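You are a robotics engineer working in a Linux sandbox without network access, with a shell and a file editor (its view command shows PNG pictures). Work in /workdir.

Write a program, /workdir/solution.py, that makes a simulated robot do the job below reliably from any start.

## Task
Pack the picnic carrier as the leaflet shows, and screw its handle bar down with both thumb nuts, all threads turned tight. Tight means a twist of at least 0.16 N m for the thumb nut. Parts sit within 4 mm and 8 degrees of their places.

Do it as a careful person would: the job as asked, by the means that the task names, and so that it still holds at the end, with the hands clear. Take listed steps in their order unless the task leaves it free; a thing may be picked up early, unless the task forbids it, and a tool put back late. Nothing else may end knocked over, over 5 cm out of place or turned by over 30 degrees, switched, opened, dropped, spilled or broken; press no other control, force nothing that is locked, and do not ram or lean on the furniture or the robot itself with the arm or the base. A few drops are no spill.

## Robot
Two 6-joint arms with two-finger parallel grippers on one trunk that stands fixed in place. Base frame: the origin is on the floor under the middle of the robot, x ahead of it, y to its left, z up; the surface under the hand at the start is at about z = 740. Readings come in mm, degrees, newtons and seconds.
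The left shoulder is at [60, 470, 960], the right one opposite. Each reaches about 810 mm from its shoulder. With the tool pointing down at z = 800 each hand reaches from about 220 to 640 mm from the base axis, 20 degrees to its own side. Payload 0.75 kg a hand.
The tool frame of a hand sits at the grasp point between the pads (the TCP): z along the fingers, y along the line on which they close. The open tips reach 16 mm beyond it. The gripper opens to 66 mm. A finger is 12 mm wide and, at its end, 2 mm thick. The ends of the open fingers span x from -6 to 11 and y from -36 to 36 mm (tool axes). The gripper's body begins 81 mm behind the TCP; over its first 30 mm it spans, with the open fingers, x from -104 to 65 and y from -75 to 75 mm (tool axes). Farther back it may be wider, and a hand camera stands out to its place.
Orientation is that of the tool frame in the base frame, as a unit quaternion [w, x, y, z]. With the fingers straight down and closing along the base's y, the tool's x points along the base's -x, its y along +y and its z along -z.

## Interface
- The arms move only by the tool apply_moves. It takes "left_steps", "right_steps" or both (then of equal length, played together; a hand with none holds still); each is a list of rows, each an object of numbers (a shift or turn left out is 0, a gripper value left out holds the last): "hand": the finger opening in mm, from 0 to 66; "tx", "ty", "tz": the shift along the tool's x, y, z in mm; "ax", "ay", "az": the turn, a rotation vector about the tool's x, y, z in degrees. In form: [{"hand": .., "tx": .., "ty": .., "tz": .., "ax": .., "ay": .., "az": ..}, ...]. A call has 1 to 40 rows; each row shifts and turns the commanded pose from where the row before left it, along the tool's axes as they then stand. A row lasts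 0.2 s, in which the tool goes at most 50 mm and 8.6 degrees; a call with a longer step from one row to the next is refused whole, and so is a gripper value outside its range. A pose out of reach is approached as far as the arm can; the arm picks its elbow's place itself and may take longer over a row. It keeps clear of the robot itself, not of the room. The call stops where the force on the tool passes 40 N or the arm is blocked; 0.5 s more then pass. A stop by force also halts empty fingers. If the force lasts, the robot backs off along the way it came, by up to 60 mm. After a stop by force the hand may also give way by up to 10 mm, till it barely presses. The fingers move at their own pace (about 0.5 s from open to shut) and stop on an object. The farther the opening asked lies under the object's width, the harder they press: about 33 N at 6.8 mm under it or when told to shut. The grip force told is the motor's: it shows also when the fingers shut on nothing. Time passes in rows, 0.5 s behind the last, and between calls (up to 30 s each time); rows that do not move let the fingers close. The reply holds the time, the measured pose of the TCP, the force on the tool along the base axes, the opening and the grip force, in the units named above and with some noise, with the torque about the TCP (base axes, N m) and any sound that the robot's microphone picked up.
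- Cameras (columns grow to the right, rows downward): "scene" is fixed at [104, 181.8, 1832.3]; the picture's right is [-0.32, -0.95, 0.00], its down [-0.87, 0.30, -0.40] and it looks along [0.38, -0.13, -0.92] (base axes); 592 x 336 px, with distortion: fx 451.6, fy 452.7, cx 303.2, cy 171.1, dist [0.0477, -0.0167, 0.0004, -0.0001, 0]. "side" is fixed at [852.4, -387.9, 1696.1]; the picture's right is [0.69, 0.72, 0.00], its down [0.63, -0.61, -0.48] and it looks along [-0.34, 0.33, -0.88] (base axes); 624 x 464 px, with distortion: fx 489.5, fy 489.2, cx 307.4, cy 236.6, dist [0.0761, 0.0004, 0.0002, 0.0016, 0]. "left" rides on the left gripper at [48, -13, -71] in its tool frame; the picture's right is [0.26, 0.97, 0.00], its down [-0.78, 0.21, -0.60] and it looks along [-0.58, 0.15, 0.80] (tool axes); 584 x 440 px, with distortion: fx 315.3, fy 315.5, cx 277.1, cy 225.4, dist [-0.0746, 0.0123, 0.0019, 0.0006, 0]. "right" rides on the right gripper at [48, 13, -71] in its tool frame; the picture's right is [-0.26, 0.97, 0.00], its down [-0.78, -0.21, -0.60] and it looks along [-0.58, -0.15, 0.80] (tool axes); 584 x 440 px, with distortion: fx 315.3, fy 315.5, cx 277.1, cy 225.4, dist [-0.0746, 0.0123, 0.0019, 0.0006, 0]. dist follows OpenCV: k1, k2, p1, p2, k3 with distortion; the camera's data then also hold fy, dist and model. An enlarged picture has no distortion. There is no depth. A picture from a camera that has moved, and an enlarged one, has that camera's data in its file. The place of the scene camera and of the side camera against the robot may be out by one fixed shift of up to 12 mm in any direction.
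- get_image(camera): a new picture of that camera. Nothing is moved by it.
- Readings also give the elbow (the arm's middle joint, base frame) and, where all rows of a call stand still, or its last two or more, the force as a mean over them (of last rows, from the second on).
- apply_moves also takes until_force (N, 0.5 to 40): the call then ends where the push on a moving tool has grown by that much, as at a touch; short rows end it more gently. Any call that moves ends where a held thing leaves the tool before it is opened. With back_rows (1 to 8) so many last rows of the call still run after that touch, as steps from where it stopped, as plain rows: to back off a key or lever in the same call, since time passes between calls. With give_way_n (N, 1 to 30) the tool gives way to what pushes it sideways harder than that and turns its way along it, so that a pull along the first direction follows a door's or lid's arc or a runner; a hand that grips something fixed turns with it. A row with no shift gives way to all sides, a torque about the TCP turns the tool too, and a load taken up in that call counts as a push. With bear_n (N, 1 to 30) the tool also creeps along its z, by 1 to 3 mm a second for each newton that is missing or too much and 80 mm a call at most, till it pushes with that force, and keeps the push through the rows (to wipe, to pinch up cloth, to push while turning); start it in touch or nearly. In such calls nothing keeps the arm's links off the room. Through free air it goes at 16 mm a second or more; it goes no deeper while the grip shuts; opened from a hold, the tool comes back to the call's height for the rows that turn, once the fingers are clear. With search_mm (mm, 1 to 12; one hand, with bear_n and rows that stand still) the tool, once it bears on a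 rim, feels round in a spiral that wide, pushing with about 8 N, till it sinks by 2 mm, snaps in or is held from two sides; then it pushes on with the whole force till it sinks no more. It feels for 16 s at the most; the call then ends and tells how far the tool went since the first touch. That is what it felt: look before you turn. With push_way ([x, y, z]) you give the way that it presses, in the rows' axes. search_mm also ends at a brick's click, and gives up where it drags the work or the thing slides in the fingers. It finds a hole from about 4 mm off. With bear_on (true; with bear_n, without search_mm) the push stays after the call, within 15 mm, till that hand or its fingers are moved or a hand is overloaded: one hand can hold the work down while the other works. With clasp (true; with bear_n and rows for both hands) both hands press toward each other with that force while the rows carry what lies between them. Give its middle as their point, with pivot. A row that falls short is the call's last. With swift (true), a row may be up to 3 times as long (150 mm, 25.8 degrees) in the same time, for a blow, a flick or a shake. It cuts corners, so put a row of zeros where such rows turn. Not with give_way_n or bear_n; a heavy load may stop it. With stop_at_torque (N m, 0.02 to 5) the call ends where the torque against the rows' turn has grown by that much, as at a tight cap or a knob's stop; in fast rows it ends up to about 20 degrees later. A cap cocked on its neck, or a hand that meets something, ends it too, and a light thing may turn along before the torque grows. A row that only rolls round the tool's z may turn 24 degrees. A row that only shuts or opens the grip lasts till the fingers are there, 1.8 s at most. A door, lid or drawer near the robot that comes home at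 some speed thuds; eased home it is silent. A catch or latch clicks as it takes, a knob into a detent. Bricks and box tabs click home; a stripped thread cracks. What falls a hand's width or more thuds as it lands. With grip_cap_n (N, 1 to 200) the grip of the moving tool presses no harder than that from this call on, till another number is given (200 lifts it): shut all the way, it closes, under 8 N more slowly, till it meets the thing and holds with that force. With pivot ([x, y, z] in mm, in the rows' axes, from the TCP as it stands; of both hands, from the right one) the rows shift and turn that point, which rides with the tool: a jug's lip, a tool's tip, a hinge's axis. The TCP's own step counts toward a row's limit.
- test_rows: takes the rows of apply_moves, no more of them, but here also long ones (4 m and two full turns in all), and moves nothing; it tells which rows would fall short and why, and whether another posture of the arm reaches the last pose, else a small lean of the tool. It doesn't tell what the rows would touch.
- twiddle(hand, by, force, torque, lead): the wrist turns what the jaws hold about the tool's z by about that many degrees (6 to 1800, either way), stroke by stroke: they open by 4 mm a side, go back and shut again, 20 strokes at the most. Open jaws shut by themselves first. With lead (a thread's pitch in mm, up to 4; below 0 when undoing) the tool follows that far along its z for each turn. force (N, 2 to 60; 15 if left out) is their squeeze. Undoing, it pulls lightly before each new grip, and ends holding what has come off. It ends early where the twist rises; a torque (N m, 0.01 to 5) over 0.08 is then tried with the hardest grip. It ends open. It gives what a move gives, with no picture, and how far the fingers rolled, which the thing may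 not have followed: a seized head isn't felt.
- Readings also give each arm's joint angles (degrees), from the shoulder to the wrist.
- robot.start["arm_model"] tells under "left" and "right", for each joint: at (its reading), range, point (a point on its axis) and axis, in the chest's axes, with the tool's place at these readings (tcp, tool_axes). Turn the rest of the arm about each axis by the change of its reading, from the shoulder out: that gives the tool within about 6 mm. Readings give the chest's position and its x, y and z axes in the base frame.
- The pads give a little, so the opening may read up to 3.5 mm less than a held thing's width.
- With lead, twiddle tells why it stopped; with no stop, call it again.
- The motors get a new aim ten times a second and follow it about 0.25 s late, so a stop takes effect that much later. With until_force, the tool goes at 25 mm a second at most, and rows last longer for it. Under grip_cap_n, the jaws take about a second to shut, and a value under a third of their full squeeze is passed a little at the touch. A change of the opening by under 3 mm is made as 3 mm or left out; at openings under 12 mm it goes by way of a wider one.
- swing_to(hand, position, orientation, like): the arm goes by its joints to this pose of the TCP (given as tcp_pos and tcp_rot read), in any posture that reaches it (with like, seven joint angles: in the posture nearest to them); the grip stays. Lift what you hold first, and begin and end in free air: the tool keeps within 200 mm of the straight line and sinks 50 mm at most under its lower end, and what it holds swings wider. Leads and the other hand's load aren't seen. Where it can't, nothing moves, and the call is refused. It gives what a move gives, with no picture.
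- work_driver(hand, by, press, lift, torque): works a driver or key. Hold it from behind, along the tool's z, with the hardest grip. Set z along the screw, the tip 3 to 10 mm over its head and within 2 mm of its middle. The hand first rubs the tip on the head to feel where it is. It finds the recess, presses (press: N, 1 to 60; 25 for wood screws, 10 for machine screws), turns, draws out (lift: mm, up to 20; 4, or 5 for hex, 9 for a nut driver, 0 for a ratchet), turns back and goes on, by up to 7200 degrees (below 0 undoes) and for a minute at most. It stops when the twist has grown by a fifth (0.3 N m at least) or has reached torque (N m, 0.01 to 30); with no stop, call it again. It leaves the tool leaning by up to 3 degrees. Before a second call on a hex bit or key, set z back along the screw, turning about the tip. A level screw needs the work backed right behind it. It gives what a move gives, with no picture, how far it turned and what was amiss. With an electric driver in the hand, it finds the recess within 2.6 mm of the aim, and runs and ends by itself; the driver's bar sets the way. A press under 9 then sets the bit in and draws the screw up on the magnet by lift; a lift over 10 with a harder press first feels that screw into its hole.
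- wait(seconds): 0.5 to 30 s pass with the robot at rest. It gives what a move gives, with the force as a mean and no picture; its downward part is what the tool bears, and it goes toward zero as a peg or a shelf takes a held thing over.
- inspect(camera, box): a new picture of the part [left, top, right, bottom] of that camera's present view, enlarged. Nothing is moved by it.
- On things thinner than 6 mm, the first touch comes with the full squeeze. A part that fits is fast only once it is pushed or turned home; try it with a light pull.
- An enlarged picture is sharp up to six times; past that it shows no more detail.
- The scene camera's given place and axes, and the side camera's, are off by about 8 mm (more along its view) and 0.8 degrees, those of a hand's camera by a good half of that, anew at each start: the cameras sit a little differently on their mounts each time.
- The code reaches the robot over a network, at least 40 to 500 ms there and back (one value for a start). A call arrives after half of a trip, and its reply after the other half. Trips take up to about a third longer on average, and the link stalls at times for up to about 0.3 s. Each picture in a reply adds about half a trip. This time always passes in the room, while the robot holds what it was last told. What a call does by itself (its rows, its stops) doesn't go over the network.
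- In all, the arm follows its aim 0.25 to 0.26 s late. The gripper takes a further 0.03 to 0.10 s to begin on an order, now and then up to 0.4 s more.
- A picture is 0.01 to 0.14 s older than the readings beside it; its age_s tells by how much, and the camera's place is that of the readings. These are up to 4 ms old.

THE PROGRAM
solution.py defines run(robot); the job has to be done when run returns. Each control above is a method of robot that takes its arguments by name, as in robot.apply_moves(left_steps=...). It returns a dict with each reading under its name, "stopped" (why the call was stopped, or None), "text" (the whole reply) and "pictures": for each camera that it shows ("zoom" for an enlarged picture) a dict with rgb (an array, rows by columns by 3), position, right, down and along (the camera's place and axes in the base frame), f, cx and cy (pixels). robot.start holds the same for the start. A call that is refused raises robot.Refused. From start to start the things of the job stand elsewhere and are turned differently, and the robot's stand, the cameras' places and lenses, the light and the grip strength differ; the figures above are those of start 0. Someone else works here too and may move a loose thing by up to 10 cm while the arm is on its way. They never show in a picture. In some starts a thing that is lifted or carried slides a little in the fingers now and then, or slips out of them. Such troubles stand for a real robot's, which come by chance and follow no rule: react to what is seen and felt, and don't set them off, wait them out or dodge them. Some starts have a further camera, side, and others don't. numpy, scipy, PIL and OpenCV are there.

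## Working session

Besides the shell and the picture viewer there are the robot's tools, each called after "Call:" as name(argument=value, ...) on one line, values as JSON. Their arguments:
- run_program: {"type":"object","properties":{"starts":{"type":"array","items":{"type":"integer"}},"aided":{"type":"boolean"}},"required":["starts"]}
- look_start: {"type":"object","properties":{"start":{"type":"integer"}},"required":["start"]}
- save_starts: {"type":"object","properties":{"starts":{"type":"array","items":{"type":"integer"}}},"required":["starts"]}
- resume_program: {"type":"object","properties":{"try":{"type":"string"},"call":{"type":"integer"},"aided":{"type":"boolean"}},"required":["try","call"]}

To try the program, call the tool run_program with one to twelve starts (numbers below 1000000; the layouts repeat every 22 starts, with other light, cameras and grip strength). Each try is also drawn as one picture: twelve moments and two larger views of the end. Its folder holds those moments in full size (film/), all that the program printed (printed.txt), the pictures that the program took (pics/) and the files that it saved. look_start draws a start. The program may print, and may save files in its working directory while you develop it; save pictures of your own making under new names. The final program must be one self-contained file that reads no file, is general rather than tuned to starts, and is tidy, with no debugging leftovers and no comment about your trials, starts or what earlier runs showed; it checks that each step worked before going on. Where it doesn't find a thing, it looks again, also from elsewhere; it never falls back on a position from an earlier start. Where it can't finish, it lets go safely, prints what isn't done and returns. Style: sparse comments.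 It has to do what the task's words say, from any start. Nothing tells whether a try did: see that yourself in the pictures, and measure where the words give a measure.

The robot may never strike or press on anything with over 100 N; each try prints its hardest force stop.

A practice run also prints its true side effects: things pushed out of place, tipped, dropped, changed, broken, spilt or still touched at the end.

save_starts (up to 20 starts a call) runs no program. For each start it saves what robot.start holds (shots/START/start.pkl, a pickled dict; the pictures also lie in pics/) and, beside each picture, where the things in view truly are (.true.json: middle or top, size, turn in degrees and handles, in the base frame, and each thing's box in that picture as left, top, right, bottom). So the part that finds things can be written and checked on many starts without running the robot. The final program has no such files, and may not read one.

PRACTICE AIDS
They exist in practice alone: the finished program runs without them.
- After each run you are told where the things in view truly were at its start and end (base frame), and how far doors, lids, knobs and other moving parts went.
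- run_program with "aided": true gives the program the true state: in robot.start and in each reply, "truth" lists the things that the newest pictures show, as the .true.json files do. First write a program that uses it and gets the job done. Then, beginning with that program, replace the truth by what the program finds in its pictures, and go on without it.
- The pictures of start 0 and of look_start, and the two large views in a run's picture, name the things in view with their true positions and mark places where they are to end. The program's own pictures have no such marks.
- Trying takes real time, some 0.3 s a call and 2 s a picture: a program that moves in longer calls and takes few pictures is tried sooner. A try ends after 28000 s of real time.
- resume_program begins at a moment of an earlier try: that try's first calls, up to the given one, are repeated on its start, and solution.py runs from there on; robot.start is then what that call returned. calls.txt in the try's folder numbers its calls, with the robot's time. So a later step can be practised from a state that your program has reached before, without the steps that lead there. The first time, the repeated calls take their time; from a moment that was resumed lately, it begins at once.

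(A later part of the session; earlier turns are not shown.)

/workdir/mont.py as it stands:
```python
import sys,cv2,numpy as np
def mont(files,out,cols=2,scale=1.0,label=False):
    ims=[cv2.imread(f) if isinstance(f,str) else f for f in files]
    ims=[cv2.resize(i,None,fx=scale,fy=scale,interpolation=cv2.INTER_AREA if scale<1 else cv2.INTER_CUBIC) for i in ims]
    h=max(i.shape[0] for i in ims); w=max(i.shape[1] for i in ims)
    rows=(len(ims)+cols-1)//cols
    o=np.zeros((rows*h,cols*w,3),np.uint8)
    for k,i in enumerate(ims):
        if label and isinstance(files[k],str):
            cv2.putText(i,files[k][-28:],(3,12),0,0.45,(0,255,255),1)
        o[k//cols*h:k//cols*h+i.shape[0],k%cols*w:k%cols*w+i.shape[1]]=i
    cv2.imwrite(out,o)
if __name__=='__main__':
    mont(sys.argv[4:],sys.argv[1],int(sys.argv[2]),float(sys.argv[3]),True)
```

```bash
cd /workdir && cat src/c_vision.py src/c_wfinder.py; cat dev/main.py dev/off.py dev/acc.py build.sh
```

```text
class View:
    """A picture, its lens, its camera's pose T and the bodies (shape, pose, margin) known to stand in it."""

    def __init__(self, picture, T=None, bodies=()):
        u, _, v = np.linalg.svd(np.c_[picture['right'], picture['down'], picture['along']])
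        self.told = pose(picture['position'], u @ v)
        self.T, self.bodies = self.told if T is None else T, list(bodies)
        self.rgb = picture['rgb'].astype(np.float32)
        self.size = np.array(self.rgb.shape[1::-1])
        self.f = np.array([picture['f'], picture.get('fy', picture['f'])])
        self.middle, self.lens = np.array([picture['cx'], picture['cy']]), picture.get('dist', np.zeros(5))

    def pixels(self, P):
        Q = put(inv(self.T), P)
        x, y = (Q[..., k] / np.maximum(Q[..., 2], 1.0) for k in (0, 1))
        k1, k2, p1, p2 = self.lens[:4]
        r = np.minimum(x * x + y * y, 2.5)
        k = 1 + k1 * r + k2 * r * r
        bent = np.stack([x * k + 2 * p1 * x * y + p2 * (r + 2 * x * x), y * k + p1 * (r + 2 * y * y) + 2 * p2 * x * y], -1)
        return self.middle + self.f * bent

    def inside(self, uv, border=3):
        return ((uv > border) & (uv < self.size - 1 - border)).all(-1)

    def box_round(self, P):
        """A part of the picture, in its own proportions, that holds the points."""
        uv = self.pixels(P)
        size = self.size * np.clip((np.ptp(uv, axis=0) / self.size).max(), 1 / 6, 1)
        corner = np.clip((uv.min(0) + uv.max(0) - size) / 2, 0, self.size - size)
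        return np.r_[corner, corner + size]

    def colours(self, uv):
        uv = np.float32(uv)
        return cv2.remap(self.rgb, uv[..., 0], uv[..., 1], cv2.INTER_LINEAR, borderMode=cv2.BORDER_REPLICATE)

    def unhidden(self, P, bodies):
        eye, clear = self.T[:3, 3], np.ones(len(P), bool)
        D, far = unit(eye - P), norm(eye - P, axis=1)
        for shape, T, margin in bodies:
            if clear.any():
                clear[clear] = shape.hit(put(inv(T), (P + 0.3 * D)[clear]), D[clear] @ T[:3, :3], margin) > far[clear]
        return clear

    def outline(self, shape, T, spacing=4.0):
        """Points and directions, in the shape's axes, of the edges that would show."""
        eye = put(inv(T), self.T[:3, 3])
        P, D, rim = shape.edges(eye, max(0.8, spacing * norm(eye) / self.f[0]))
        keep = self.inside(self.pixels(put(T, P)))
        keep[keep] = self.unhidden(put(T, P[keep]), [(shape, T, -0.15)] + self.bodies)
        return P[keep], D[keep], rim[keep]

    def across(self, T, P, D):
        uv = self.pixels(put(T, P))
        along = unit(self.pixels(put(T, P + 0.05 * D)) - uv)
        return uv, np.c_[-along[:, 1], along[:, 0]]

    def slopes(self, uv, n, reach):
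        """The colour's rate of change on lines across the edges, every half pixel."""
        s, along = np.arange(-reach, reach + 0.01, 0.5), np.c_[n[:, 1], -n[:, 0]]
        line = sum(self.colours((uv + k * along)[:, None] + s[:, None] * n[:, None]) for k in (-1.5, 0, 1.5)) / 3
        return s, 2 * norm(gaussian_filter1d(line, 1.4, axis=1, order=1), axis=2)

    def nearest_edges(self, uv, n, reach):
        s, g = self.slopes(uv, n, reach + 2)
        mid = g[:, 1:-1]
        merit = np.where((mid > g[:, 2:]) & (mid >= g[:, :-2]), mid / (mid + 10), 0) * np.exp(-1.28 * (s[1:-1] / reach) ** 2)
        i, k = np.arange(len(g)), merit.argmax(1)
        a, b, c = g[i, k], g[i, k + 1], g[i, k + 2]
        return s[k + 1] + 0.25 * (a - c) / np.minimum(a - 2 * b + c, -1e-6), np.where(merit[i, k] > 0, b * b / (b * b + 64), 0)

    def rates(self, T, P, uv, n):
        """How the edges move across themselves as T is nudged."""
        W = put(T, P)
        moves = list(np.eye(3)) + [np.cross(axis, W - T[:3, 3]) * np.pi / 180 for axis in np.eye(3)]
        return np.array([((self.pixels(W + 1e-3 * d) - uv) * n).sum(1) * 1e3 for d in moves]).T


def photograph(robot, camera, box=None):
    if box is None:
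        return View(robot.get_image(camera=camera)['pictures'][camera])
    return View(robot.inspect(camera=camera, box=[int(b) for b in box])['pictures']['zoom'])


WIDE = (16, 12, 8, 6, 4, 3, 2, 2, 2)


class Fit:
    """A pose found by laying a shape's edges on those of one or more pictures."""

    def __init__(self, sights, T, doubt, prior=None, reaches=(8, 6, 4, 3, 2, 2)):
        prior = T if prior is None else prior
        trust = np.diag(1 / np.square(doubt)) if np.ndim(doubt) == 1 else np.linalg.inv(doubt)
        self.T, self.score, self.count, self.information, self.spread = T, 0.0, 0, np.zeros((6, 6)), np.full(6, 99.0)
        for k, reach in enumerate(reaches):
            if k % 3 == 0:
                edges = [(view, *view.outline(shape, T)[:2]) for view, shape in sights]
                edges = [e for e in edges if len(e[1])]
            if sum(len(e[1]) for e in edges) < 10:
                return
            found = []
            for view, P, D in edges:
                uv, n = view.across(T, P, D)
                found.append(np.c_[view.rates(T, P, uv, n), np.transpose(view.nearest_edges(uv, n, reach))])
            found = np.vstack(found)
            J, miss, strength, x = found[:, :6], found[:, 6], found[:, 7], np.zeros(6)
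            for _ in range(4):
                w = 0.2 * strength / (1 + ((miss - J @ x) / (reach / 4)) ** 2) ** 2
                self.information = J.T @ (J * w[:, None])
                x = np.linalg.solve(self.information + trust, J.T @ (w * miss) - trust @ offset(T, prior))
            T = nudged(T, x)
        self.T, self.count = T, len(miss)
        self.score = float(np.mean(strength * np.exp(-((miss - J @ x) ** 2))))
        self.spread = np.sqrt(np.diag(np.linalg.inv(self.information + trust)))


def slide(view, shape, T, radius, axes, count=1):
    """The best shifts of T within the radius (mm) in the plane of two axes."""
    P, D, _ = view.outline(shape, T, 6)
    if len(P) < 10:
        return []
    uv, n = view.across(T, P, D)
    rate = view.rates(T, P, uv, n)[:, :3] @ np.transpose(axes)
    step = max(1.5 / np.percentile(norm(rate, axis=1), 90), radius / 40)
    s = np.arange(-(radius // step), radius // step + 1) * step
    grid = np.stack(np.meshgrid(s, s), -1)
    moved = rate @ grid.reshape(-1, 2).T
    where, g = view.slopes(uv, n, np.ceil(np.abs(moved).max()) + 1)
    g = gaussian_filter1d(g / (g + 10), 2, axis=1)
    merit = np.take_along_axis(g, np.round(2 * (moved - where[0])).astype(int), 1).mean(0).reshape(grid.shape[:2])
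    merit *= 1 - 0.1 * (norm(grid, axis=2) / radius) ** 2
    peaks = np.argwhere(merit == maximum_filter(merit, 5))
    peaks = sorted(peaks, key=lambda p: -merit[p[0], p[1]])[:count]
    return [(merit[i, j], shifted(T, grid[i, j] @ axes)) for i, j in peaks]


def locate(view, shape, T, radius, doubt, yaws=(0,), axes=(X, Y), tries=2):
    """The best fit near T."""
    starts = [s for yaw in yaws for s in slide(view, shape, nudged(T, np.r_[0, 0, 0, Z * yaw]), radius, np.array(axes), tries)]
    starts = [s[1] for s in sorted(starts, key=lambda s: -s[0])[:tries]] or [T]
    return max((Fit([(view, shape)], start, doubt) for start in starts), key=lambda fit: fit.score)


def mosaic(wide, views):
    """Enlarged parts of a wide view as one view, exposed alike."""
    whole, f = copy.copy(views[0]), views[0].f[0]
    whole.middle = np.max([view.middle * f / view.f for view in views], 0)
    whole.size = (whole.middle + np.max([(view.size - view.middle) * f / view.f for view in views], 0)).astype(int) - 1
    whole.rgb = np.zeros((*whole.size[::-1], 3), np.float32)
    for view in views:
        k, uv = f / view.f[0], np.mgrid[0.1:0.9:20j, 0.1:0.9:20j].T * view.size
        rays = put(wide.T, 1e3 * np.dstack([(uv - view.middle) / view.f, np.ones((20, 20))]))
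        gain = np.float32(np.median((wide.colours(wide.pixels(rays)) + 1) / (view.colours(uv) + 1), (0, 1)))
        cv2.warpAffine(view.rgb * gain, np.c_[k * np.eye(2), whole.middle - k * view.middle], tuple(whole.size), whole.rgb,
                       borderMode=cv2.BORDER_TRANSPARENT)
    return whole


def grid(low, high, step):
    """Points on the table."""
    return np.mgrid[low[0]:high[0]:step, low[1]:high[1]:step, TABLE:TABLE + 1].reshape(3, -1).T


def tones(rgb):
    L = np.log(rgb + 8)
    return np.stack([L.mean(-1), L[..., 0] - L[..., 1], L[..., 2] - L[..., 1]], -1)


def sample(image, uv, outside):
    u, v = np.moveaxis(np.round(uv).astype(int), -1, 0)
    inside = (u >= 0) & (u < image.shape[1]) & (v >= 0) & (v < image.shape[0])
    return np.where(inside, image[v * inside, u * inside], outside)


class Finder:
    """Looks for things in a view by their colours and edges."""

    def __init__(self, view):
        self.view, self.maps = view, {}
        P = grid(*DESK, 10)
        P = P[view.inside(view.pixels(P))]
        u, v = view.pixels(P[view.unhidden(P, view.bodies)]).astype(int).T
        seen = tones(view.rgb[v, u])
        self.wood = np.median(np.vstack([WOOD] * 5 + [seen[(np.abs(seen - WOOD) < [0.7, 0.15, 0.2]).all(1)]]), 0)

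    def likeness(self, colour, rgb):
        seen = tones(rgb) - np.float32(self.wood)
        return np.max([weight * np.exp(-0.25 * (((seen - middle) / spread) ** 2).sum(-1))
                       for weight, (middle, spread) in zip((1, 0.7), np.float32(COLOURS[colour]))], 0)

    def paint(self, thing, T):
        """How well the colours agree with the thing standing at T."""
        agree = []
        for colour, P in thing.marks.items():
            P = put(T, P)
            P = P[self.view.inside(self.view.pixels(P))]
            P = P[self.view.unhidden(P, self.view.bodies)]
            if len(P):
                agree.append(self.likeness(colour, self.view.colours(self.view.pixels(P)[None])[0]).mean())
        return np.mean(agree) if agree else 0.0

    def map(self, key, slack):
        """Where a colour, or an edge across one of six directions, shows within slack pixels."""
        if (key, slack) not in self.maps:
            rgb = cv2.GaussianBlur(self.view.rgb, None, 0.9)
            if key in COLOURS:
                merit = self.likeness(key, rgb)
            else:
                gy, gx = np.gradient(rgb, axis=(0, 1))
                c, s = np.float32([np.cos(key * np.pi / 6), np.sin(key * np.pi / 6)])
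                merit = np.maximum(norm(c * gx + s * gy, axis=2) - norm(c * gy - s * gx, axis=2), 0)
                merit /= merit + 6
            self.maps[key, slack] = cv2.GaussianBlur(cv2.dilate(merit, np.ones((2 * slack + 1,) * 2)), None, 0.3 + slack / 2)
        return self.maps[key, slack]

    def candidates(self, thing, low, high, yaws):
        view, radius = self.view, thing.radius
        step = np.clip(radius / 12, 2.5, 9)
        spots = grid(low, high, step)
        spots = spots[view.inside(view.pixels(spots), -0.1 * view.size[0])]
        if not len(spots):
            return []
        slack = int(round(0.6 * step * view.f[0] / np.median(norm(spots - view.T[:3, 3], axis=1))))
        found = []
        for yaw in yaws:
            R = spin(2, float(yaw))
            paint = np.mean([sample(self.map(colour, slack), view.pixels(spots[:, None] + P @ R.T), 0.4).mean(1)
                             for colour, P in thing.marks.items()], 0)
            found.append(np.c_[spots, np.full(len(spots), yaw), paint][paint > 0.45])
        found = np.vstack(found)
        found = found[found[:, 4] > 0.7 * found[:, 4].max(initial=0)]
        cells = np.unique(np.c_[found[:, :2] // 90, found[:, 3]], axis=0, return_inverse=True)[1].ravel()
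        for cell in range(cells.max(initial=-1) + 1):
            rows = found[cells == cell]
            T = level(rows[:, :3].mean(0), rows[0, 3])
            P, D, _ = thing.shape.edges(put(inv(T), view.T[:3, 3]), max(radius / 8, 4))
            keep = view.unhidden(put(T, P), [(thing.shape, T, -0.15)])
            n = view.across(T, P[keep], D[keep])[1]
            ways = np.round(np.arctan2(n[:, 1], n[:, 0]) * 6 / np.pi).astype(int) % 6
            uv = view.pixels(rows[:, None, :3] + P[keep] @ T[:3, :3].T)
            found[cells == cell, 4] *= sum(sample(self.map(k, slack), uv[:, ways == k], 0.3).sum(1) for k in range(6)) / max(len(n), 1)
        best = []
        while len(found) and len(best) < 6:
            row = found[found[:, 4].argmax()]
            best.append(level(row[:3], row[3]))
            found = found[(norm(found[:, :2] - row[:2], axis=1) > radius / 2) | (np.abs(wrap(found[:, 3] - row[3])) > 30)]
        return best

    def rate(self, thing, fit, expected=False):
        """Give the fit its merit. Where the thing is expected, its edges count even in poor light."""
        bare = copy.copy(self.view)
        bare.bodies, bare.size = [], bare.size * 10
        shown = fit.count / max(len(bare.outline(thing.shape, fit.T)[0]), 1)
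        fit.merit = fit.score * max(self.paint(thing, fit.T), 0.5 * expected) * min(shown / 0.6, 1)
        return fit

    def find(self, thing, low, high, doubt, yaws=None, allowed=lambda T: True):
        """The best fit of the thing standing upright on the table, or None."""
        if yaws is None:
            yaws = np.arange(0, thing.shape.period or 1, 6 if thing.shape.period == 90 else 4)
        fits = [self.rate(thing, Fit([(self.view, thing.shape)], T, doubt, None, WIDE))
                for T in self.candidates(thing, low, high, yaws)]
        return max((fit for fit in fits if fit.merit > 0.2 and allowed(fit.T)), key=lambda fit: fit.merit, default=None)


import pickle, time, traceback, base64, zlib
np.set_printoptions(precision=2, suppress=True, linewidth=200)
RESUMED = False
OUT = functools.lru_cache(None)(lambda: open('trace.txt', 'w'))
LOG, NSHOT, T0 = [], [0], time.time()
class Rec:
    def __init__(s, robot): s.r = robot; s.start = robot.start; s.Refused = robot.Refused; LOG.append(('start', {}, robot.start))
    def __getattr__(s, name):
        def f(**k):
            r = getattr(s.r, name)(**k); LOG.append((name, k, r)); return r
        return f
def overlay(view, items, k=1):
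    im = cv2.resize(view.rgb[..., ::-1].clip(0, 255).astype(np.uint8), None, fx=k, fy=k, interpolation=cv2.INTER_CUBIC)
    for n, (shape, T) in enumerate(items):
        for u in view.pixels(put(T, view.outline(shape, T)[0])):
            cv2.circle(im, tuple(((u + .5) * k * 16 - 8).astype(int)), 8, [(255, 255, 0), (255, 0, 255), (0, 255, 0)][n % 3], -1, cv2.LINE_AA, 4)
    return im
def trace(*a, show=None, view=None, items=(), quiet=False):
    n = len(LOG) - 1 + BASE_CALL
    print(n, *[f'{x:.2f}' if isinstance(x, (float, np.floating)) else x for x in a], file=OUT(), flush=True)
    if show: keep(n, show, view, items); NSHOT[0] += 1; cv2.imwrite(f'o{n:04d}_{NSHOT[0] % 10}{show}.jpg', overlay(view, items), [1, 88])
SHOTS, JOB = [], []
def name_of(shape):
    if isinstance(shape, Group): return [(name_of(s), T) for s, T in shape.members]
    return next((k for k, v in SHAPES.items() if v is shape), None) or ('hand' if shape.solids is HAND else 'forearm' if shape.solids[0] is FOREARM else float(2 * (shape.solids[0].corners[:, 1].min() + 0.1)))
def keep(n, show, view, items):
    d = {k: v for k, v in view.__dict__.items() if k not in ('rgb', 'bodies')}
    d['jpg'] = cv2.imencode('.jpg', view.rgb.clip(0, 255).astype(np.uint8), [1, 96, cv2.IMWRITE_JPEG_SAMPLING_FACTOR, cv2.IMWRITE_JPEG_SAMPLING_FACTOR_444])[1]
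    SHOTS.append(dict(n=n, show=show, view=d, bodies=[(name_of(s), T, m) for s, T, m in view.bodies], items=[(name_of(s), T) for s, T in items],
                      things=[(t.name, t.T, t.seat, t.held, t.lost) for t in JOB[0].things()]))
def state_of(job):
    return dict(arms=[{k: v for k, v in a.__dict__.items() if k not in ('robot', 'both', 'load')} for a in job.arms],
        things=[{k: v for k, v in t.__dict__.items() if k in ('T', 'seat', 'lost', 'not_at', 'tight')} for t in [job.frame, job.leaflet] + job.parts],
        cams={k: v.T for k, v in job.cameras.items()}, todo=job.todo, x=job.calibration.x, places=job.calibration.places,
        mounts=[job.calibration.mounts[a] for a in job.arms], sights=[(job.arms.index(s[0]), *s[1:]) for s in job.calibration.sights],
        pics={k: {**p, 'rgb': p['rgb'].shape} for k, p in job.robot.start['pictures'].items()}, call=len(LOG) - 1 + BASE_CALL,
        start={k: job.robot.start[k] for k in ('arm_model', 'chest position')})
def checkpoint(job, tag):
    print('=====', len(LOG) - 1 + BASE_CALL, tag, f'real {time.time() - T0:.0f}', file=OUT(), flush=True)
    pickle.dump(state_of(job), open(f'cp{len(LOG) - 1 + BASE_CALL:04d}.pkl', 'wb'))
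def restore(robot, st):
    last = dict(robot.start)
    robot.start = {**last, **st['start'], 'pictures': {k: {**p, 'rgb': np.zeros(p['rgb'], np.uint8)} for k, p in st['pics'].items()}}
    for a in st['arms']:
        s = a['side']
        for k, v in ((s + '_tcp_rot', [1, 0, 0, 0]), (s + '_tcp_pos', [0, 0, 0]), (s + '_finger_gap', 0), (s + '_wrist_torque', [0, 0, 0]), (s + '_joint angles', [])): robot.start.setdefault(k, v)
    job = Job(robot)
    for a, d in zip(job.arms, st['arms']): a.__dict__.update(d)
    for t, d in zip([job.frame, job.leaflet] + job.parts, st['things']): t.__dict__.update(d)
    for k, T in st['cams'].items(): job.cameras[k].T = T
    c = job.calibration; job.todo, c.x, c.places, c.mounts = st['todo'], st['x'], st['places'], dict(zip(job.arms, st['mounts']))
    c.sights = [(job.arms[s[0]], *s[1:]) for s in st['sights']]
    return job
BASE_CALL = 0
def run(robot):
    global RESUMED, BASE_CALL
    robot = Rec(robot)
    try:
        if 'STATE' in globals():
            st = pickle.loads(zlib.decompress(base64.b64decode(STATE))); job = restore(robot, st); RESUMED = True; BASE_CALL = st['call']
        else: job = Job(robot)
        JOB.append(job); job.run(); print('FINISHED', f'real {time.time() - T0:.0f}')
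    except Exception as e: traceback.print_exc(file=OUT()); OUT().flush(); print(repr(e))
    finally:
        for n, k, r in LOG:
            for p in r.get('pictures', {}).values(): p['rgb'] = p['rgb'].shape
        pickle.dump(LOG, open('log.pkl', 'wb')); pickle.dump(SHOTS, open('shots.pkl', 'wb'))
        print('END', job.todo)
import sys,glob,pickle,os,json
os.environ['OMP_NUM_THREADS']='1'
sys.path[:0]=['/workdir']
exec(compile(''.join(open(f).read() for f in sorted(glob.glob('/workdir/src/[a-y]_*.py')))+open('/workdir/dev/main.py').read(),'/workdir/solution.py','exec'))
from mont import mont
NAME={'carrier frame':'frame','cross divider':'divider','tier lid':'lid','sake flask':'flask','sake cup':'cup','spice shaker':'shaker','handle bar':'bar','thumb nut':'nut'}
def truth_pose(t): return level([*t['centre'][:2],TABLE],t['yaw'])
def shape_of(k):
    if isinstance(k,list): return Group([(shape_of(s),T) for s,T in k])
    if isinstance(k,float): return finger_shape(round(k,1))
    return SHAPES[k] if k in SHAPES else Shape(HAND) if k=='hand' else Shape([FOREARM])
def shots_of(run):
    out=pickle.load(open(glob.glob(f'/workdir/runs/{run}*/shots.pkl')[0],'rb'))
    for s in out:
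        v=View.__new__(View); v.__dict__.update(s['view']); v.bodies=[(shape_of(k),T,m) for k,T,m in s['bodies']]
        s['get']=lambda v=v:(lambda w:(setattr(w,'rgb',cv2.imdecode(w.jpg,1).astype(np.float32)),w)[1])(copy.copy(v))
    return out
def plots(cells,cols,xl,yl,size=(300,230),out='/tmp/m.png'):
    ims=[]
    for title,series in cells:
        im=np.full((size[1],size[0],3),255,np.uint8)
        f=lambda x,y:(int((x-xl[0])/(xl[1]-xl[0])*size[0]),int((yl[1]-y)/(yl[1]-yl[0])*size[1]))
        for g in np.arange(-4,4.1,.5): cv2.line(im,f(xl[0],g),f(xl[1],g),(0,0,0) if g==0 else (215,215,215)); cv2.line(im,f(g,yl[0]),f(g,yl[1]),(0,0,0) if g==0 else (215,215,215))
        for xs,ys,col in series:
            for x,y in zip(xs,ys): cv2.circle(im,f(x,y),1,col,-1)
        cv2.putText(im,title,(3,14),0,.45,(0,0,0)); cv2.rectangle(im,(0,0),(size[0]-1,size[1]-1),(0,0,0)); ims.append(im)
    cv2.imwrite(out,np.vstack([np.hstack(ims[i:i+cols]) for i in range(0,len(ims),cols)]))
exec(open('/workdir/dev/off.py').read())
import re
def final(run):
    L=pickle.load(open(run+'/log.pkl','rb'))
    seen={}
    for n,k,r in L[::-1]:
        t=r.get('truth')
        if t and len(t)>=14: return t
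    return None
for run in sorted(sum([glob.glob(f'/workdir/runs/{a}*') for a in sys.argv[1:]],[])):
    t=final(run)
    if not t: print(run,'no truth'); continue
    fr=t[0]; bar=next(x for x in t if x['name']=='handle bar'); nuts=[x for x in t if x['name']=='thumb nut']
    F=truth_pose(fr)
    d=np.array(nuts[0]['centre'][:2])-nuts[1]['centre'][:2]
    if abs(norm(d)-2*POST)<3:
        y=np.degrees(np.arctan2(d[1],d[0])); y=fr['yaw']+wrap(y-fr['yaw'],180)
        c=(np.array(nuts[0]['centre'][:2])+nuts[1]['centre'][:2]+fr['centre'][:2])/3
        F=level((*c,TABLE),y)
    cps=sorted(glob.glob(run+'/cp*.pkl')); st=pickle.load(open(cps[-1],'rb'))
    names=['frame','leaflet']+[n for n,s in STEPS for _ in s]
    print('==',os.path.basename(run))
    for x in t[1:]:
        name=NAME.get(x['name'],x['name']); p=put(inv(F),x['centre'])
        if name=='nut': continue
        seat=min(dict(STEPS)[name],key=lambda s:norm(p[:2]-s[:2]))
        est=[d['seat'] for n,d in zip(names,st['things']) if n==name and d['seat'] is not None and norm(d['seat'][:2,3]-seat[:2])<10]
        e=est[0][:2,3]-seat[:2] if est else np.zeros(2)
        print(f"{name:11s} true {p[0]-seat[0]:5.1f} {p[1]-seat[1]:5.1f} |{norm(p[:2]-seat[:2]):4.1f}| yaw {wrap(x['yaw']-yaw_of(F),90) if name.split()[-1] in('tier','lid','divider','bar') else 0:5.1f} tilt {x['tilt']} z {x['centre'][2]}   est {e[0]:5.1f} {e[1]:5.1f}")
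#!/bin/sh
# usage: build.sh dev [checkpoint.pkl] [extra.py] | build.sh
cd /workdir
if [ -n "$1" ]; then
  cat src/[a-y]_*.py dev/main.py $3 > solution.py
  [ -n "$2" ] && [ "$2" != - ] && python3 -c "import sys,zlib,base64;print('STATE=%r'%base64.b64encode(zlib.compress(open('$2','rb').read())))" >> solution.py
else cat src/[a-z]_*.py | grep -v '#D$' > solution.py; fi
python3 -c "import ast;ast.parse(open('solution.py').read())"
```

```bash
cd /workdir && grep -n "=====" runs/031_start11/trace.txt; awk '/===== .* lid/{f=1} f' runs/031_start11/trace.txt | cut -c1-170 | head -90
```

```text
45:===== 56 surveyed real 142
79:===== 124 green tier real 259
95:===== 148 divider real 277
111:===== 170 white tier real 293
127:===== 193 pink tier real 309
143:===== 221 lid real 326
===== 221 lid real 326
221 fetch lid 0.01 0 [333.91  68.83]
223 spot lid 0.60 0.84 [ 1.05  0.12  0.19 -0.02 -0.01  0.05]
230 took lid left tilt 0.00 gap 22.10 [ 0.35  0.66  0.39 -0.17  0.22  0.09] q [-25.  33. 112.  -4.  34.  44.]
232   held 0.67 236 [-0.1   0.07 -1.64 -0.16 -0.42  0.18] gap 22.10
232   carrier 0.95 10 [ 4.04  3.01 -0.05  0.05  0.   -2.  ]
234   held 0.70 237 [-0.1   0.09 -1.63 -0.13 -0.43  0.18] gap 22.10
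234   carrier 0.97 26 [-0.    0.   -0.   -0.   -0.01 -0.  ]
238   aligned [-0.33 -0.59  5.38 -0.07 -0.13  0.17]
239   wiggled -2 [ 0.39 -2.34  4.69 -0.73 -0.33  0.14]
240   held 0.67 238 [-0.08  0.03 -1.75  0.43  0.47  0.26] gap 22.10
240   carrier 0.68 32 [ 0.07 -0.18 -0.    0.    0.    0.04]
240   bottom [1.84 0.52 4.71 0.37 0.39 0.02]
243   held 0.68 238 [-0.08  0.05 -1.77  0.46  0.4   0.25] gap 22.10
243   carrier 0.96 22 [ 0.14 -0.02  0.   -0.    0.    0.05]
246   aligned [ 0.28  0.27  6.23 -0.38 -0.2   0.21]
247   wiggled -2 [ 1.12 -0.67  4.55 -0.6  -0.56  0.34]
248   held 0.69 235 [-0.05  0.05 -1.79  0.82  1.31  0.45] gap 22.10
248   carrier 0.97 28 [-0.05  0.01 -0.   -0.   -0.01 -0.02]
248   bottom [0.02 1.51 4.85 0.77 0.42 0.21]
251   held 0.68 236 [-0.03  0.03 -1.97  1.05  1.45  0.3 ] gap 22.10
251   carrier 0.97 21 [-0.11  0.02 -0.    0.    0.   -0.04]
254   aligned [ 0.99  0.23  6.15  0.17  0.09 -0.06]
255   wiggled -2 [ 4.76  0.69  5.08 -0.48 -0.1   0.42]
256   held 0.75 236 [ 0.01  0.01 -1.96  1.37  1.89  0.38] gap 22.10
256   carrier 0.89 34 [-0.09 -0.08  0.07 -0.   -0.01 -0.03]
256   bottom [-1.34  4.79  4.9   0.17  0.16  0.46]
259   held 0.67 236 [-0.01  0.03 -1.96  1.37  1.86  0.41] gap 22.10
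259   carrier 0.93 30 [ 0.11 -0.09 -0.02  0.    0.01  0.04]
263   aligned [-1.72  0.63  5.48 -0.09  0.15 -0.07]
264   wiggled -2 [-0.66 -2.56  3.44 -0.3  -0.47 -0.08]
265   held 0.70 238 [ 0.01  0.14 -1.98  0.59  2.42  0.46] gap 22.10
265   carrier 0.75 30 [-0.06  0.12 -0.05 -0.    0.   -0.04]
265   bottom [ 2.63 -0.08  3.68  1.53 -0.15 -0.  ]
268   held 0.68 238 [ 0.02  0.11 -2.05  0.62  2.46  0.42] gap 22.10
268   carrier 0.97 19 [ 0.01 -0.   -0.    0.    0.    0.  ]
270   aligned [ 0.54  1.61  6.96  0.    0.08 -0.01]
271   wiggled -2 [ 1.87 -0.52  5.22 -0.77 -0.43  0.22]
272   held 0.67 236 [-0.08  0.01 -1.89  1.41  2.64  0.87] gap 22.10
272   carrier 0.97 28 [ 0.07 -0.01  0.   -0.   -0.    0.02]
272   bottom [ 0.54  1.61  4.92 -0.03 -0.14 -0.37]
275   held 0.68 236 [-0.05  0.02 -1.9   1.44  2.61  0.87] gap 22.10
275   carrier 0.92 31 [-0.19 -0.02  0.04 -0.   -0.01 -0.06]
280   aligned [-0.02 -1.94  6.91  0.03 -0.08 -0.44]
281   wiggled -2 [ 2.13 -2.46  3.09 -0.55 -0.47  0.33]
282   held 0.72 235 [-0.05  0.11 -1.97  0.5   3.63  0.96] gap 22.10
282   carrier 0.73 43 [ 0.15 -0.03  0.06 -0.01  0.    0.03]
282   bottom [ 2.37  2.58  3.2   1.97 -0.13  0.24]
285   held 0.67 235 [-0.04  0.06 -2.07  0.51  3.66  0.92] gap 22.10
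285   carrier 0.96 29 [ 0.21 -0.04 -0.1   0.01  0.01  0.07]
287   aligned [ 2.97 -0.18  6.74  0.06 -0.06 -0.01]
288   wiggled -2 [ 4.79 -1.72  3.99 -0.55 -0.36  0.32]
289   held 0.74 236 [-0.04  0.05 -1.98  0.33  4.2   0.95] gap 22.10
289   carrier 0.69 44 [-0.02  0.08  0.06 -0.01 -0.01 -0.03]
289   bottom [ 1.49  5.18  4.12  0.98 -0.15  0.34]
292   held 0.67 235 [-0.06  0.01 -1.98  0.24  4.16  0.98] gap 22.10
292   carrier 0.89 32 [-0.16 -0.08  0.01  0.01  0.01 -0.05]
295   aligned [-3.6   0.3   7.32 -0.08 -0.   -0.01]
296   wiggled -2 [-2.11 -0.72  4.19 -0.49 -0.19  0.47]
297   held 0.67 237 [-0.05  0.01 -2.07  0.3   4.44  0.94] gap 22.10
297   carrier 0.96 25 [ 0.05 -0.01 -0.08  0.   -0.    0.02]
297   bottom [ 0.69 -1.91  4.27  0.41 -0.08  0.55]
298 AGAIN the lid does not go in
301 AGAIN the lid slipped from the hand
302 STOP left stopped (left hand): the held thing left the tool; the commanded pose is now the measured one
313 register scene 0.57 [-4.41 -2.37 -0.34 -0.15 -0.47  1.26]
313 search lid None None
313 searched
323 register side 0.48 [-4.99 -2.35 -0.46 -0.17 -0.26  2.07]
323 search lid 0.51 [347.88 265.05 739.92]
323 searched
323 fetch lid 0.01 0 [339.73  71.38]
325 spot lid 0.52 0.83 [-12.66  -1.07   0.11  -0.01   0.     1.85]
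325 AGAIN the lid stands elsewhere
326 fetch lid 0.01 0 [339.73  71.38]
328 spot lid 0.60 0.84 [-0.29 -0.08  0.18 -0.02  0.   -0.08]
333 took lid left tilt 0.00 gap 22.10 [ 0.77  0.05  0.63 -0.09  0.13 -0.03] q [-36.  34. 111.  -3.  35.  89.]
335   held 0.68 235 [ 0.98  0.13 -0.62 -0.23 -0.45 -0.06] gap 22.10
335   carrier 0.00 0 [0. 0. 0. 0. 0. 0.]
337   held 0.71 236 [ 1.    0.1  -0.83 -0.08 -0.38 -0.13] gap 22.10
337   carrier 0.43 14 [ 6.32 -5.29 -0.02  0.    0.   -3.49]
341   aligned [ 0.56  0.35  6.35 -0.14 -0.02  0.16]
342   wiggled -2 [ 0.55 -2.02  4.75 -0.58 -0.47  0.12]
343   held 0.64 234 [ 0.88  0.1  -0.73  0.18 -0.57  0.3 ] gap 22.10
343   carrier 0.98 20 [-0.08  0.02  0.02 -0.   -0.   -0.03]
343   bottom [ 1.98  0.74  4.6   0.29 -0.58 -0.28]
346   held 0.68 234 [ 1.03  0.08 -0.76  0.25 -0.61  0.38] gap 22.10
346   carrier 0.98 21 [-0.17  0.04 -0.   -0.   -0.   -0.06]
349   aligned [ 0.21 -0.42  5.21 -0.23 -0.04  0.31]
350   wiggled -2 [ 0.34 -2.07  4.76 -0.4  -0.5   0.04]
```

```bash
cd /workdir && tail -45 runs/031_start13/trace.txt | cut -c1-200; ls runs/031_start13 | tail -30
```

```text
374   held 0.62 227 [-0.22  0.   -2.2   0.06 -0.03 -0.01] gap 40.50
374   carrier 0.43 782 [ 0.27  0.02  0.09 -0.07 -0.14 -0.14]
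377   aligned [-0.03  0.16 21.96  0.06  0.19  0.15]
378   wiggled 13 [-0.63 -1.01 13.03 -0.13  0.02  0.25]
380   held 0.64 227 [-0.26 -0.02 -2.14  0.1  -0.06 -0.02] gap 40.50
380   carrier 0.43 683 [ 0.56  0.04  0.15 -0.11 -0.06  0.02]
380   bottom [ 1.3  -0.44  0.87  0.11  0.13 -0.39]
384   centred [-1.42  1.01  2.8   0.34  0.43 -0.25]
388   carrier 0.50 1183 [-0.15  0.24  0.11  0.2  -0.   -0.09]
388 RESULT cup 0.44 0.72 [-0.69  1.02  0.98 -0.03  0.04 -0.17]
===== 388 bar real 445
388 fetch bar 0.98 0 [332.15  20.1 ]
390 spot bar 0.41 0.48 [-48.01 -57.96  -0.07  -0.    -0.    -0.08]
390 AGAIN the bar stands elsewhere
391 fetch bar 1.01 0 [332.15  20.1 ]
393 spot bar 0.33 0.65 [45.39 57.24  0.14  0.02 -0.02  0.23]
393 AGAIN the bar stands elsewhere
394 fetch bar 0.98 0 [332.15  20.1 ]
396 spot bar 0.41 0.50 [-46.91 -59.48  -0.08  -0.    -0.    -0.12]
396 AGAIN the bar stands elsewhere
397 fetch bar 1.01 0 [332.15  20.1 ]
399 spot bar 0.37 0.71 [48.14 60.84 -0.14 -0.01  0.01 -0.04]
399 AGAIN the bar stands elsewhere
400 fetch bar 0.98 0 [332.15  20.1 ]
402 spot bar 0.38 0.48 [-46.2  -58.42  -0.08  -0.     0.    -0.05]
402 AGAIN the bar stands elsewhere
403 fetch bar 1.01 0 [332.15  20.1 ]
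405 spot bar 0.35 0.67 [45.13 57.03  0.09  0.02 -0.01  0.15]
405 AGAIN the bar stands elsewhere
406 fetch bar 0.98 0 [332.15  20.1 ]
408 spot bar 0.39 0.47 [-49.47 -62.47  -0.09  -0.01   0.    -0.11]
408 AGAIN the bar stands elsewhere
409 fetch bar 1.01 0 [332.15  20.1 ]
411 spot bar 0.33 0.64 [49.24 62.31  0.11  0.02 -0.01  0.13]
411 AGAIN the bar stands elsewhere
Traceback (most recent call last):
  File "solution.py", line 1929, in run
    JOB.append(job); job.run(); print('FINISHED', f'real {time.time() - T0:.0f}')
                     ~~~~~~~^^
  File "solution.py", line 1858, in run
    seats.remove(self.persist(self.pack, name, seats))
                 ~~~~~~~~~~~~^^^^^^^^^^^^^^^^^^^^^^^^
  File "solution.py", line 1531, in persist
    raise Trouble(reason)
<run_path>.Trouble: the bar stands elsewhere
o0349_0held.jpg
o0349_1carrier.jpg
o0351_2held.jpg
o0351_3carrier.jpg
o0356_4held.jpg
o0356_5carrier.jpg
o0364_6carrier.jpg
o0364_7result.jpg
o0366_8spot.jpg
o0372_0carrier.jpg
o0372_9held.jpg
o0374_1held.jpg
o0374_2carrier.jpg
o0380_3held.jpg
o0380_4carrier.jpg
o0388_5carrier.jpg
o0388_6result.jpg
o0390_7spot.jpg
o0393_8spot.jpg
o0396_9spot.jpg
o0399_0spot.jpg
o0402_1spot.jpg
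o0405_2spot.jpg
o0408_3spot.jpg
o0411_4spot.jpg
pics
printed.txt
shots.pkl
solution.py
trace.txt
```

```bash
cd /workdir && python3 mont.py /tmp/m.png 2 1.3 runs/031_start13/o0390* runs/031_start13/o0393* runs/031_start13/o0396* runs/031_start13/o0399*; python3 mont.py /tmp/m2.png 3 1 runs/031_start11/o0232* runs/031_start11/o0240* runs/031_start11/o022[01]*; ls runs/031_start11/o02[23]*
```

```text
runs/031_start11/o0221_8carrier.jpg
runs/031_start11/o0221_9result.jpg
runs/031_start11/o0223_0spot.jpg
runs/031_start11/o0232_1held.jpg
runs/031_start11/o0232_2carrier.jpg
runs/031_start11/o0234_3held.jpg
runs/031_start11/o0234_4carrier.jpg
```

View /tmp/m.png

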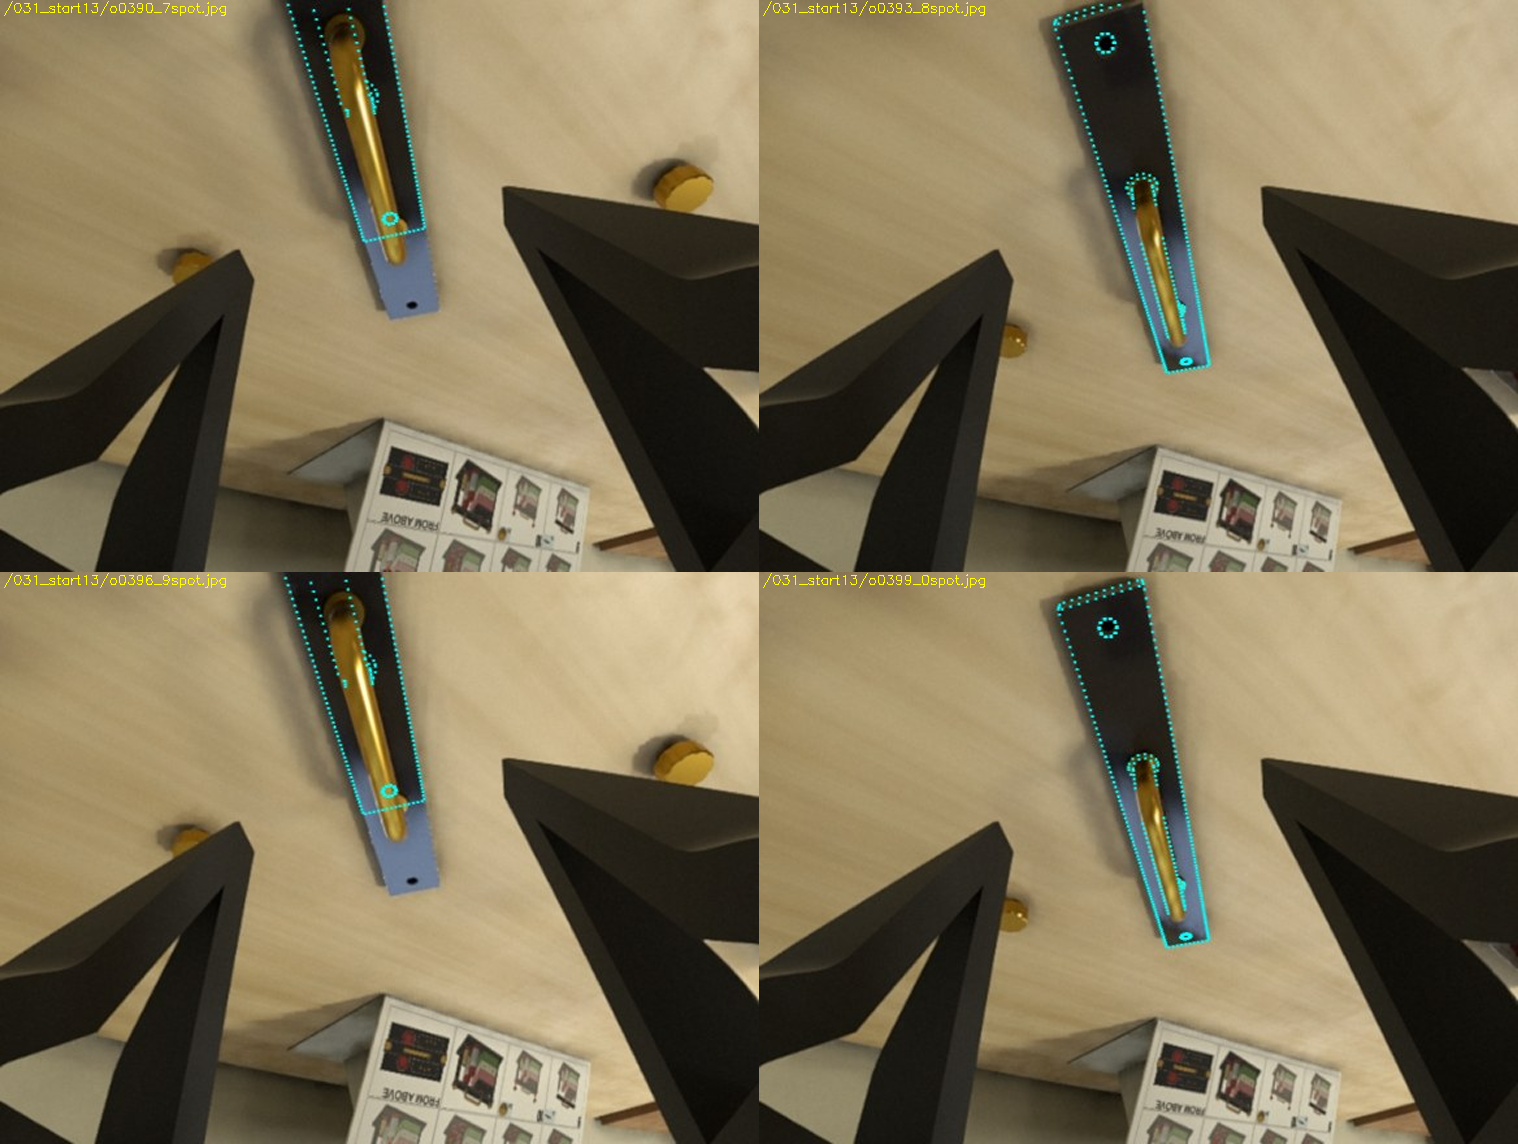

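View /tmp/m2.png

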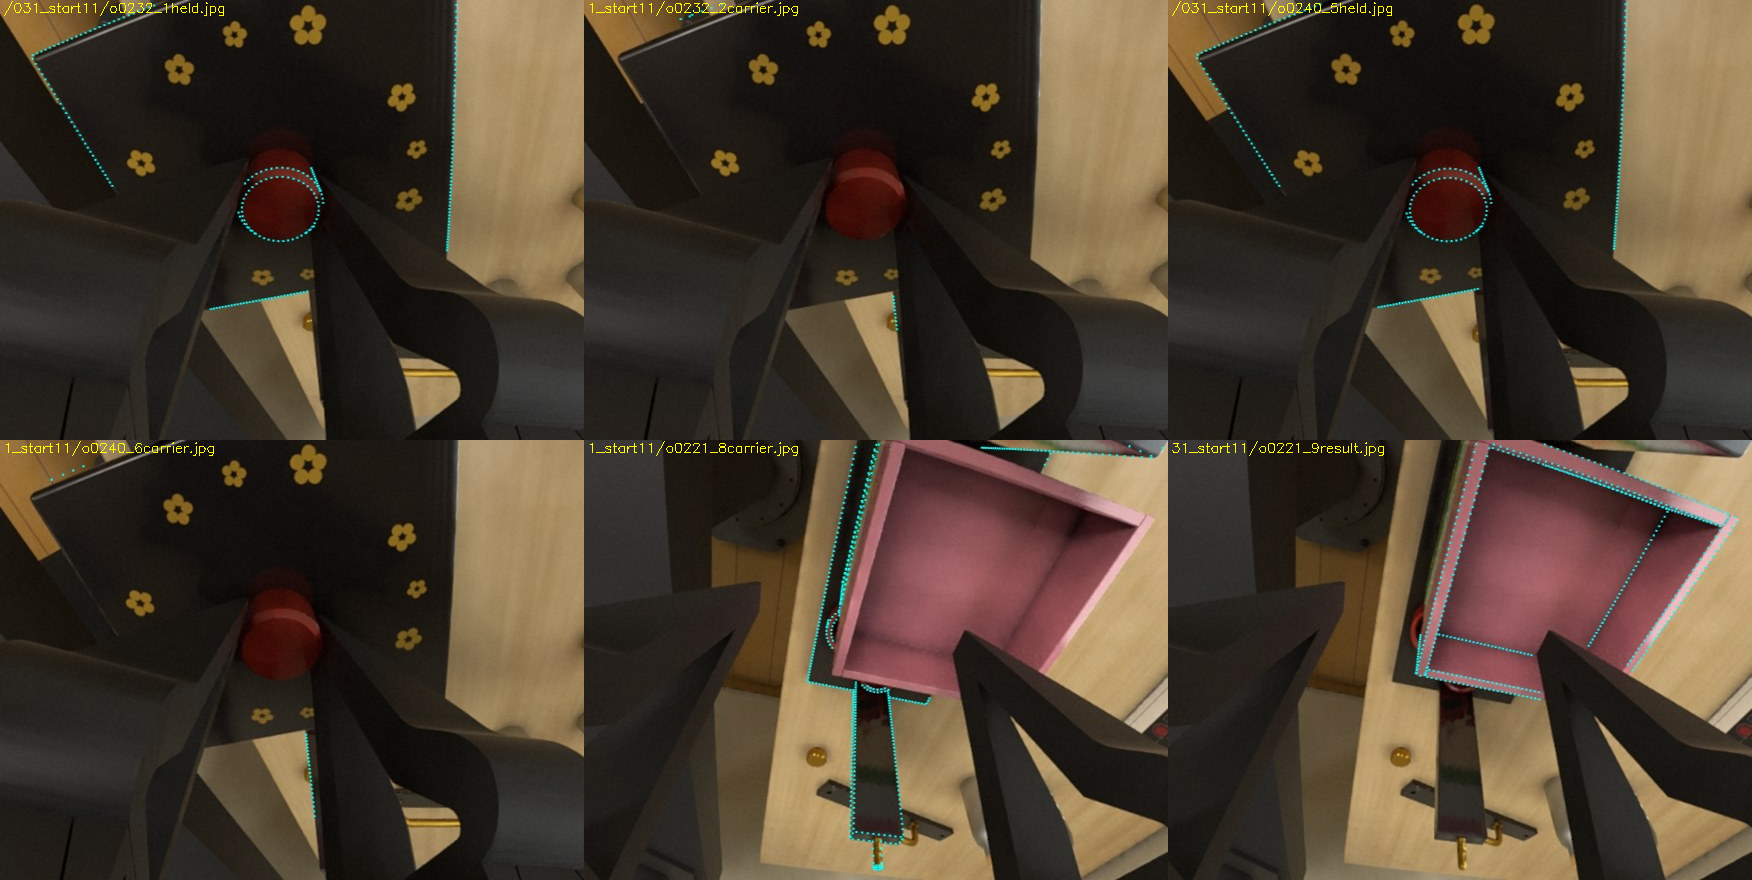

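```bash
cd /workdir && awk '/===== .* nut/{f=1} f' runs/031_start14/trace.txt | cut -c1-170 | grep -v "grip\|stroke\|  carrier" | head -70; echo; grep -n -B6 -A8 "AGAIN" runs/031_start15/trace.txt | cut -c1-200 | tail -70
```

```text
===== 481 nut real 485
481 fetch nut 1.40 0 [ 424.71 -157.44]
483 spot nut 0.41 0.46 [ -0.64  -0.98  -0.03   0.     0.   -75.16]
488 took nut right tilt 0.00 gap 26.20 [-0.52  0.47  0.89  0.04 -0.06 -0.02] q [ 51.  40. 103.  -2.  38. 126.]
491   held 0.48 161 [ 0.53 -0.07 -2.11 -0.07  0.26  0.  ] gap 26.20
493   held 0.47 160 [ 0.52 -0.07 -2.11 -0.1   0.24  0.  ] gap 26.20
497   aligned [-0.13  0.45 12.37]
499   held 0.46 159 [  0.79  -0.08  -3.92  -0.07 -12.51  -0.01] gap 25.60
499   askew 12.51 0.00 0.060562249782900764
499 AGAIN the nut has slid too far in the fingers
503   held 0.40 158 [  0.7   -0.06  -3.93  -0.08 -12.55  -0.01] gap 25.60
505   down [-0.79  0.1   2.06  0.2   0.1   0.27]
510 spot nut 0.34 0.44 [-0.11  0.1  -0.01 -0.   -0.    0.01]
510 fetch nut 1.60 0 [ 424.86 -157.56]
512 spot nut 0.33 0.46 [   0.3    -0.09   -0.02   -0.     -0.   -120.25]
516 took nut right tilt 0.00 gap 25.70 [ 0.25  0.05  0.58  0.07  0.05 -0.07] q [31. 50. 81. -1. 48. 61.]
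519   held 0.50 157 [ 1.33 -0.01 -0.96 -0.04  0.17 -0.  ] gap 25.70
521   held 0.50 154 [ 1.34 -0.02 -0.92 -0.1   0.22 -0.  ] gap 25.70
522   aligned [-0.3  -0.35 10.95]
524   held 0.49 154 [ 1.38 -0.07 -0.92 -0.14  0.27 -0.01] gap 25.70
524   turned [-0.81 -0.17  6.71] 0.18
529 RESULT nut 0.39 0.50 [ -0.35  -0.07   6.53   0.17  -0.07 -45.29]
===== 529 tighten real 546
586 STOP right stopped in row 16 (right hand): the torque grew by the amount asked; the commanded pose is now the measured on
586   met -0.51 25.40 222.25
597   twists 0.14 [0.   0.25 0.28] 25.90 26.00
===== 602 nut real 637
602 fetch nut 18.84 1 [307. 180.]
604 spot nut 0.34 0.67 [-0.19 -0.18  0.01 -0.    0.   -0.  ]
608 took nut right tilt 42.00 gap 26.00 [-0.07 -0.    0.85 -0.38 -0.07  0.08] q [ 11.  70.  52.  50.  41. -84.]
610   held 0.62 169 [ 0.96 -0.08 -1.07  0.03  0.14 -0.02] gap 26.00
612   down [ 2.5   1.16  0.21  0.31 -0.32 -0.39]
617 spot nut 0.00 0.00 [0. 0. 0. 0. 0. 0.]
617 AGAIN the nut is not where it was
629 register scene 0.56 [ 1.17  0.33 -4.41  0.17 -0.17  0.23]
629 search nut None None
629 searched
639 register side 0.45 [-0.93 -0.99 -1.81 -0.01  0.05  0.04]
639 search nut None None
639 searched
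641 search nut None None
641 searched
643 search nut None None
643 searched
645 search nut None None
645 searched
647 search nut None None
647 searched
649 search nut 0.21 [356.08 665.52 740.08]
649 searched
652 search nut None None
652 searched
655 search nut None None
655 searched
658 search nut None None
658 searched
660 search nut None None
660 searched
662 search nut None None
662 searched
665 search nut None None
665 searched
667 search nut None None
667 searched
667 fetch nut 0.41 0 [365.38  72.59]
670 spot nut 0.07 0.12 [-0.59  0.03  0.   -0.   -0.   -0.  ]
670 AGAIN the nut is not where it was
682 register scene 0.56 [ 0.06  0.25 -0.55  0.08  0.02  0.07]
682 search nut None None
682 searched

270-428   grip [ 0.35 -0.99 -0.31] 25.80 up 4.08
271-430   stroke 0.18 25.80 143.88
272-433   carrier 0.44 553 [ 0.07 -0.08 -0.04 -0.1   0.11 -0.05]
273-438   grip [ 0.41 -1.06 -1.77] 25.60 up 3.27
274-440   stroke 0.14 25.60 143.69
275-443   carrier 0.18 679 [ 0.07 -0.04  0.85  0.09 -0.09  0.06]
276:443 AGAIN the carrier is not where it was
277-444 REACH out of reach, approached as far as the arm can: row 1 (row 1: the arm can't take that pose from this posture; short by 0.0 mm and 3.0 degrees)
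278-right j [  52.51   37.09   64.93   -0.21   76.44 -145.39]
279:444 AGAIN the right arm did not get where it was sent
280-459 search frame 0.25 [334.68  41.09 737.85]
281-459 searched
282-469 search frame None None
283-469 searched
284-471 search frame None None
285-471 searched
286-474 search frame None None
287-474 searched
```

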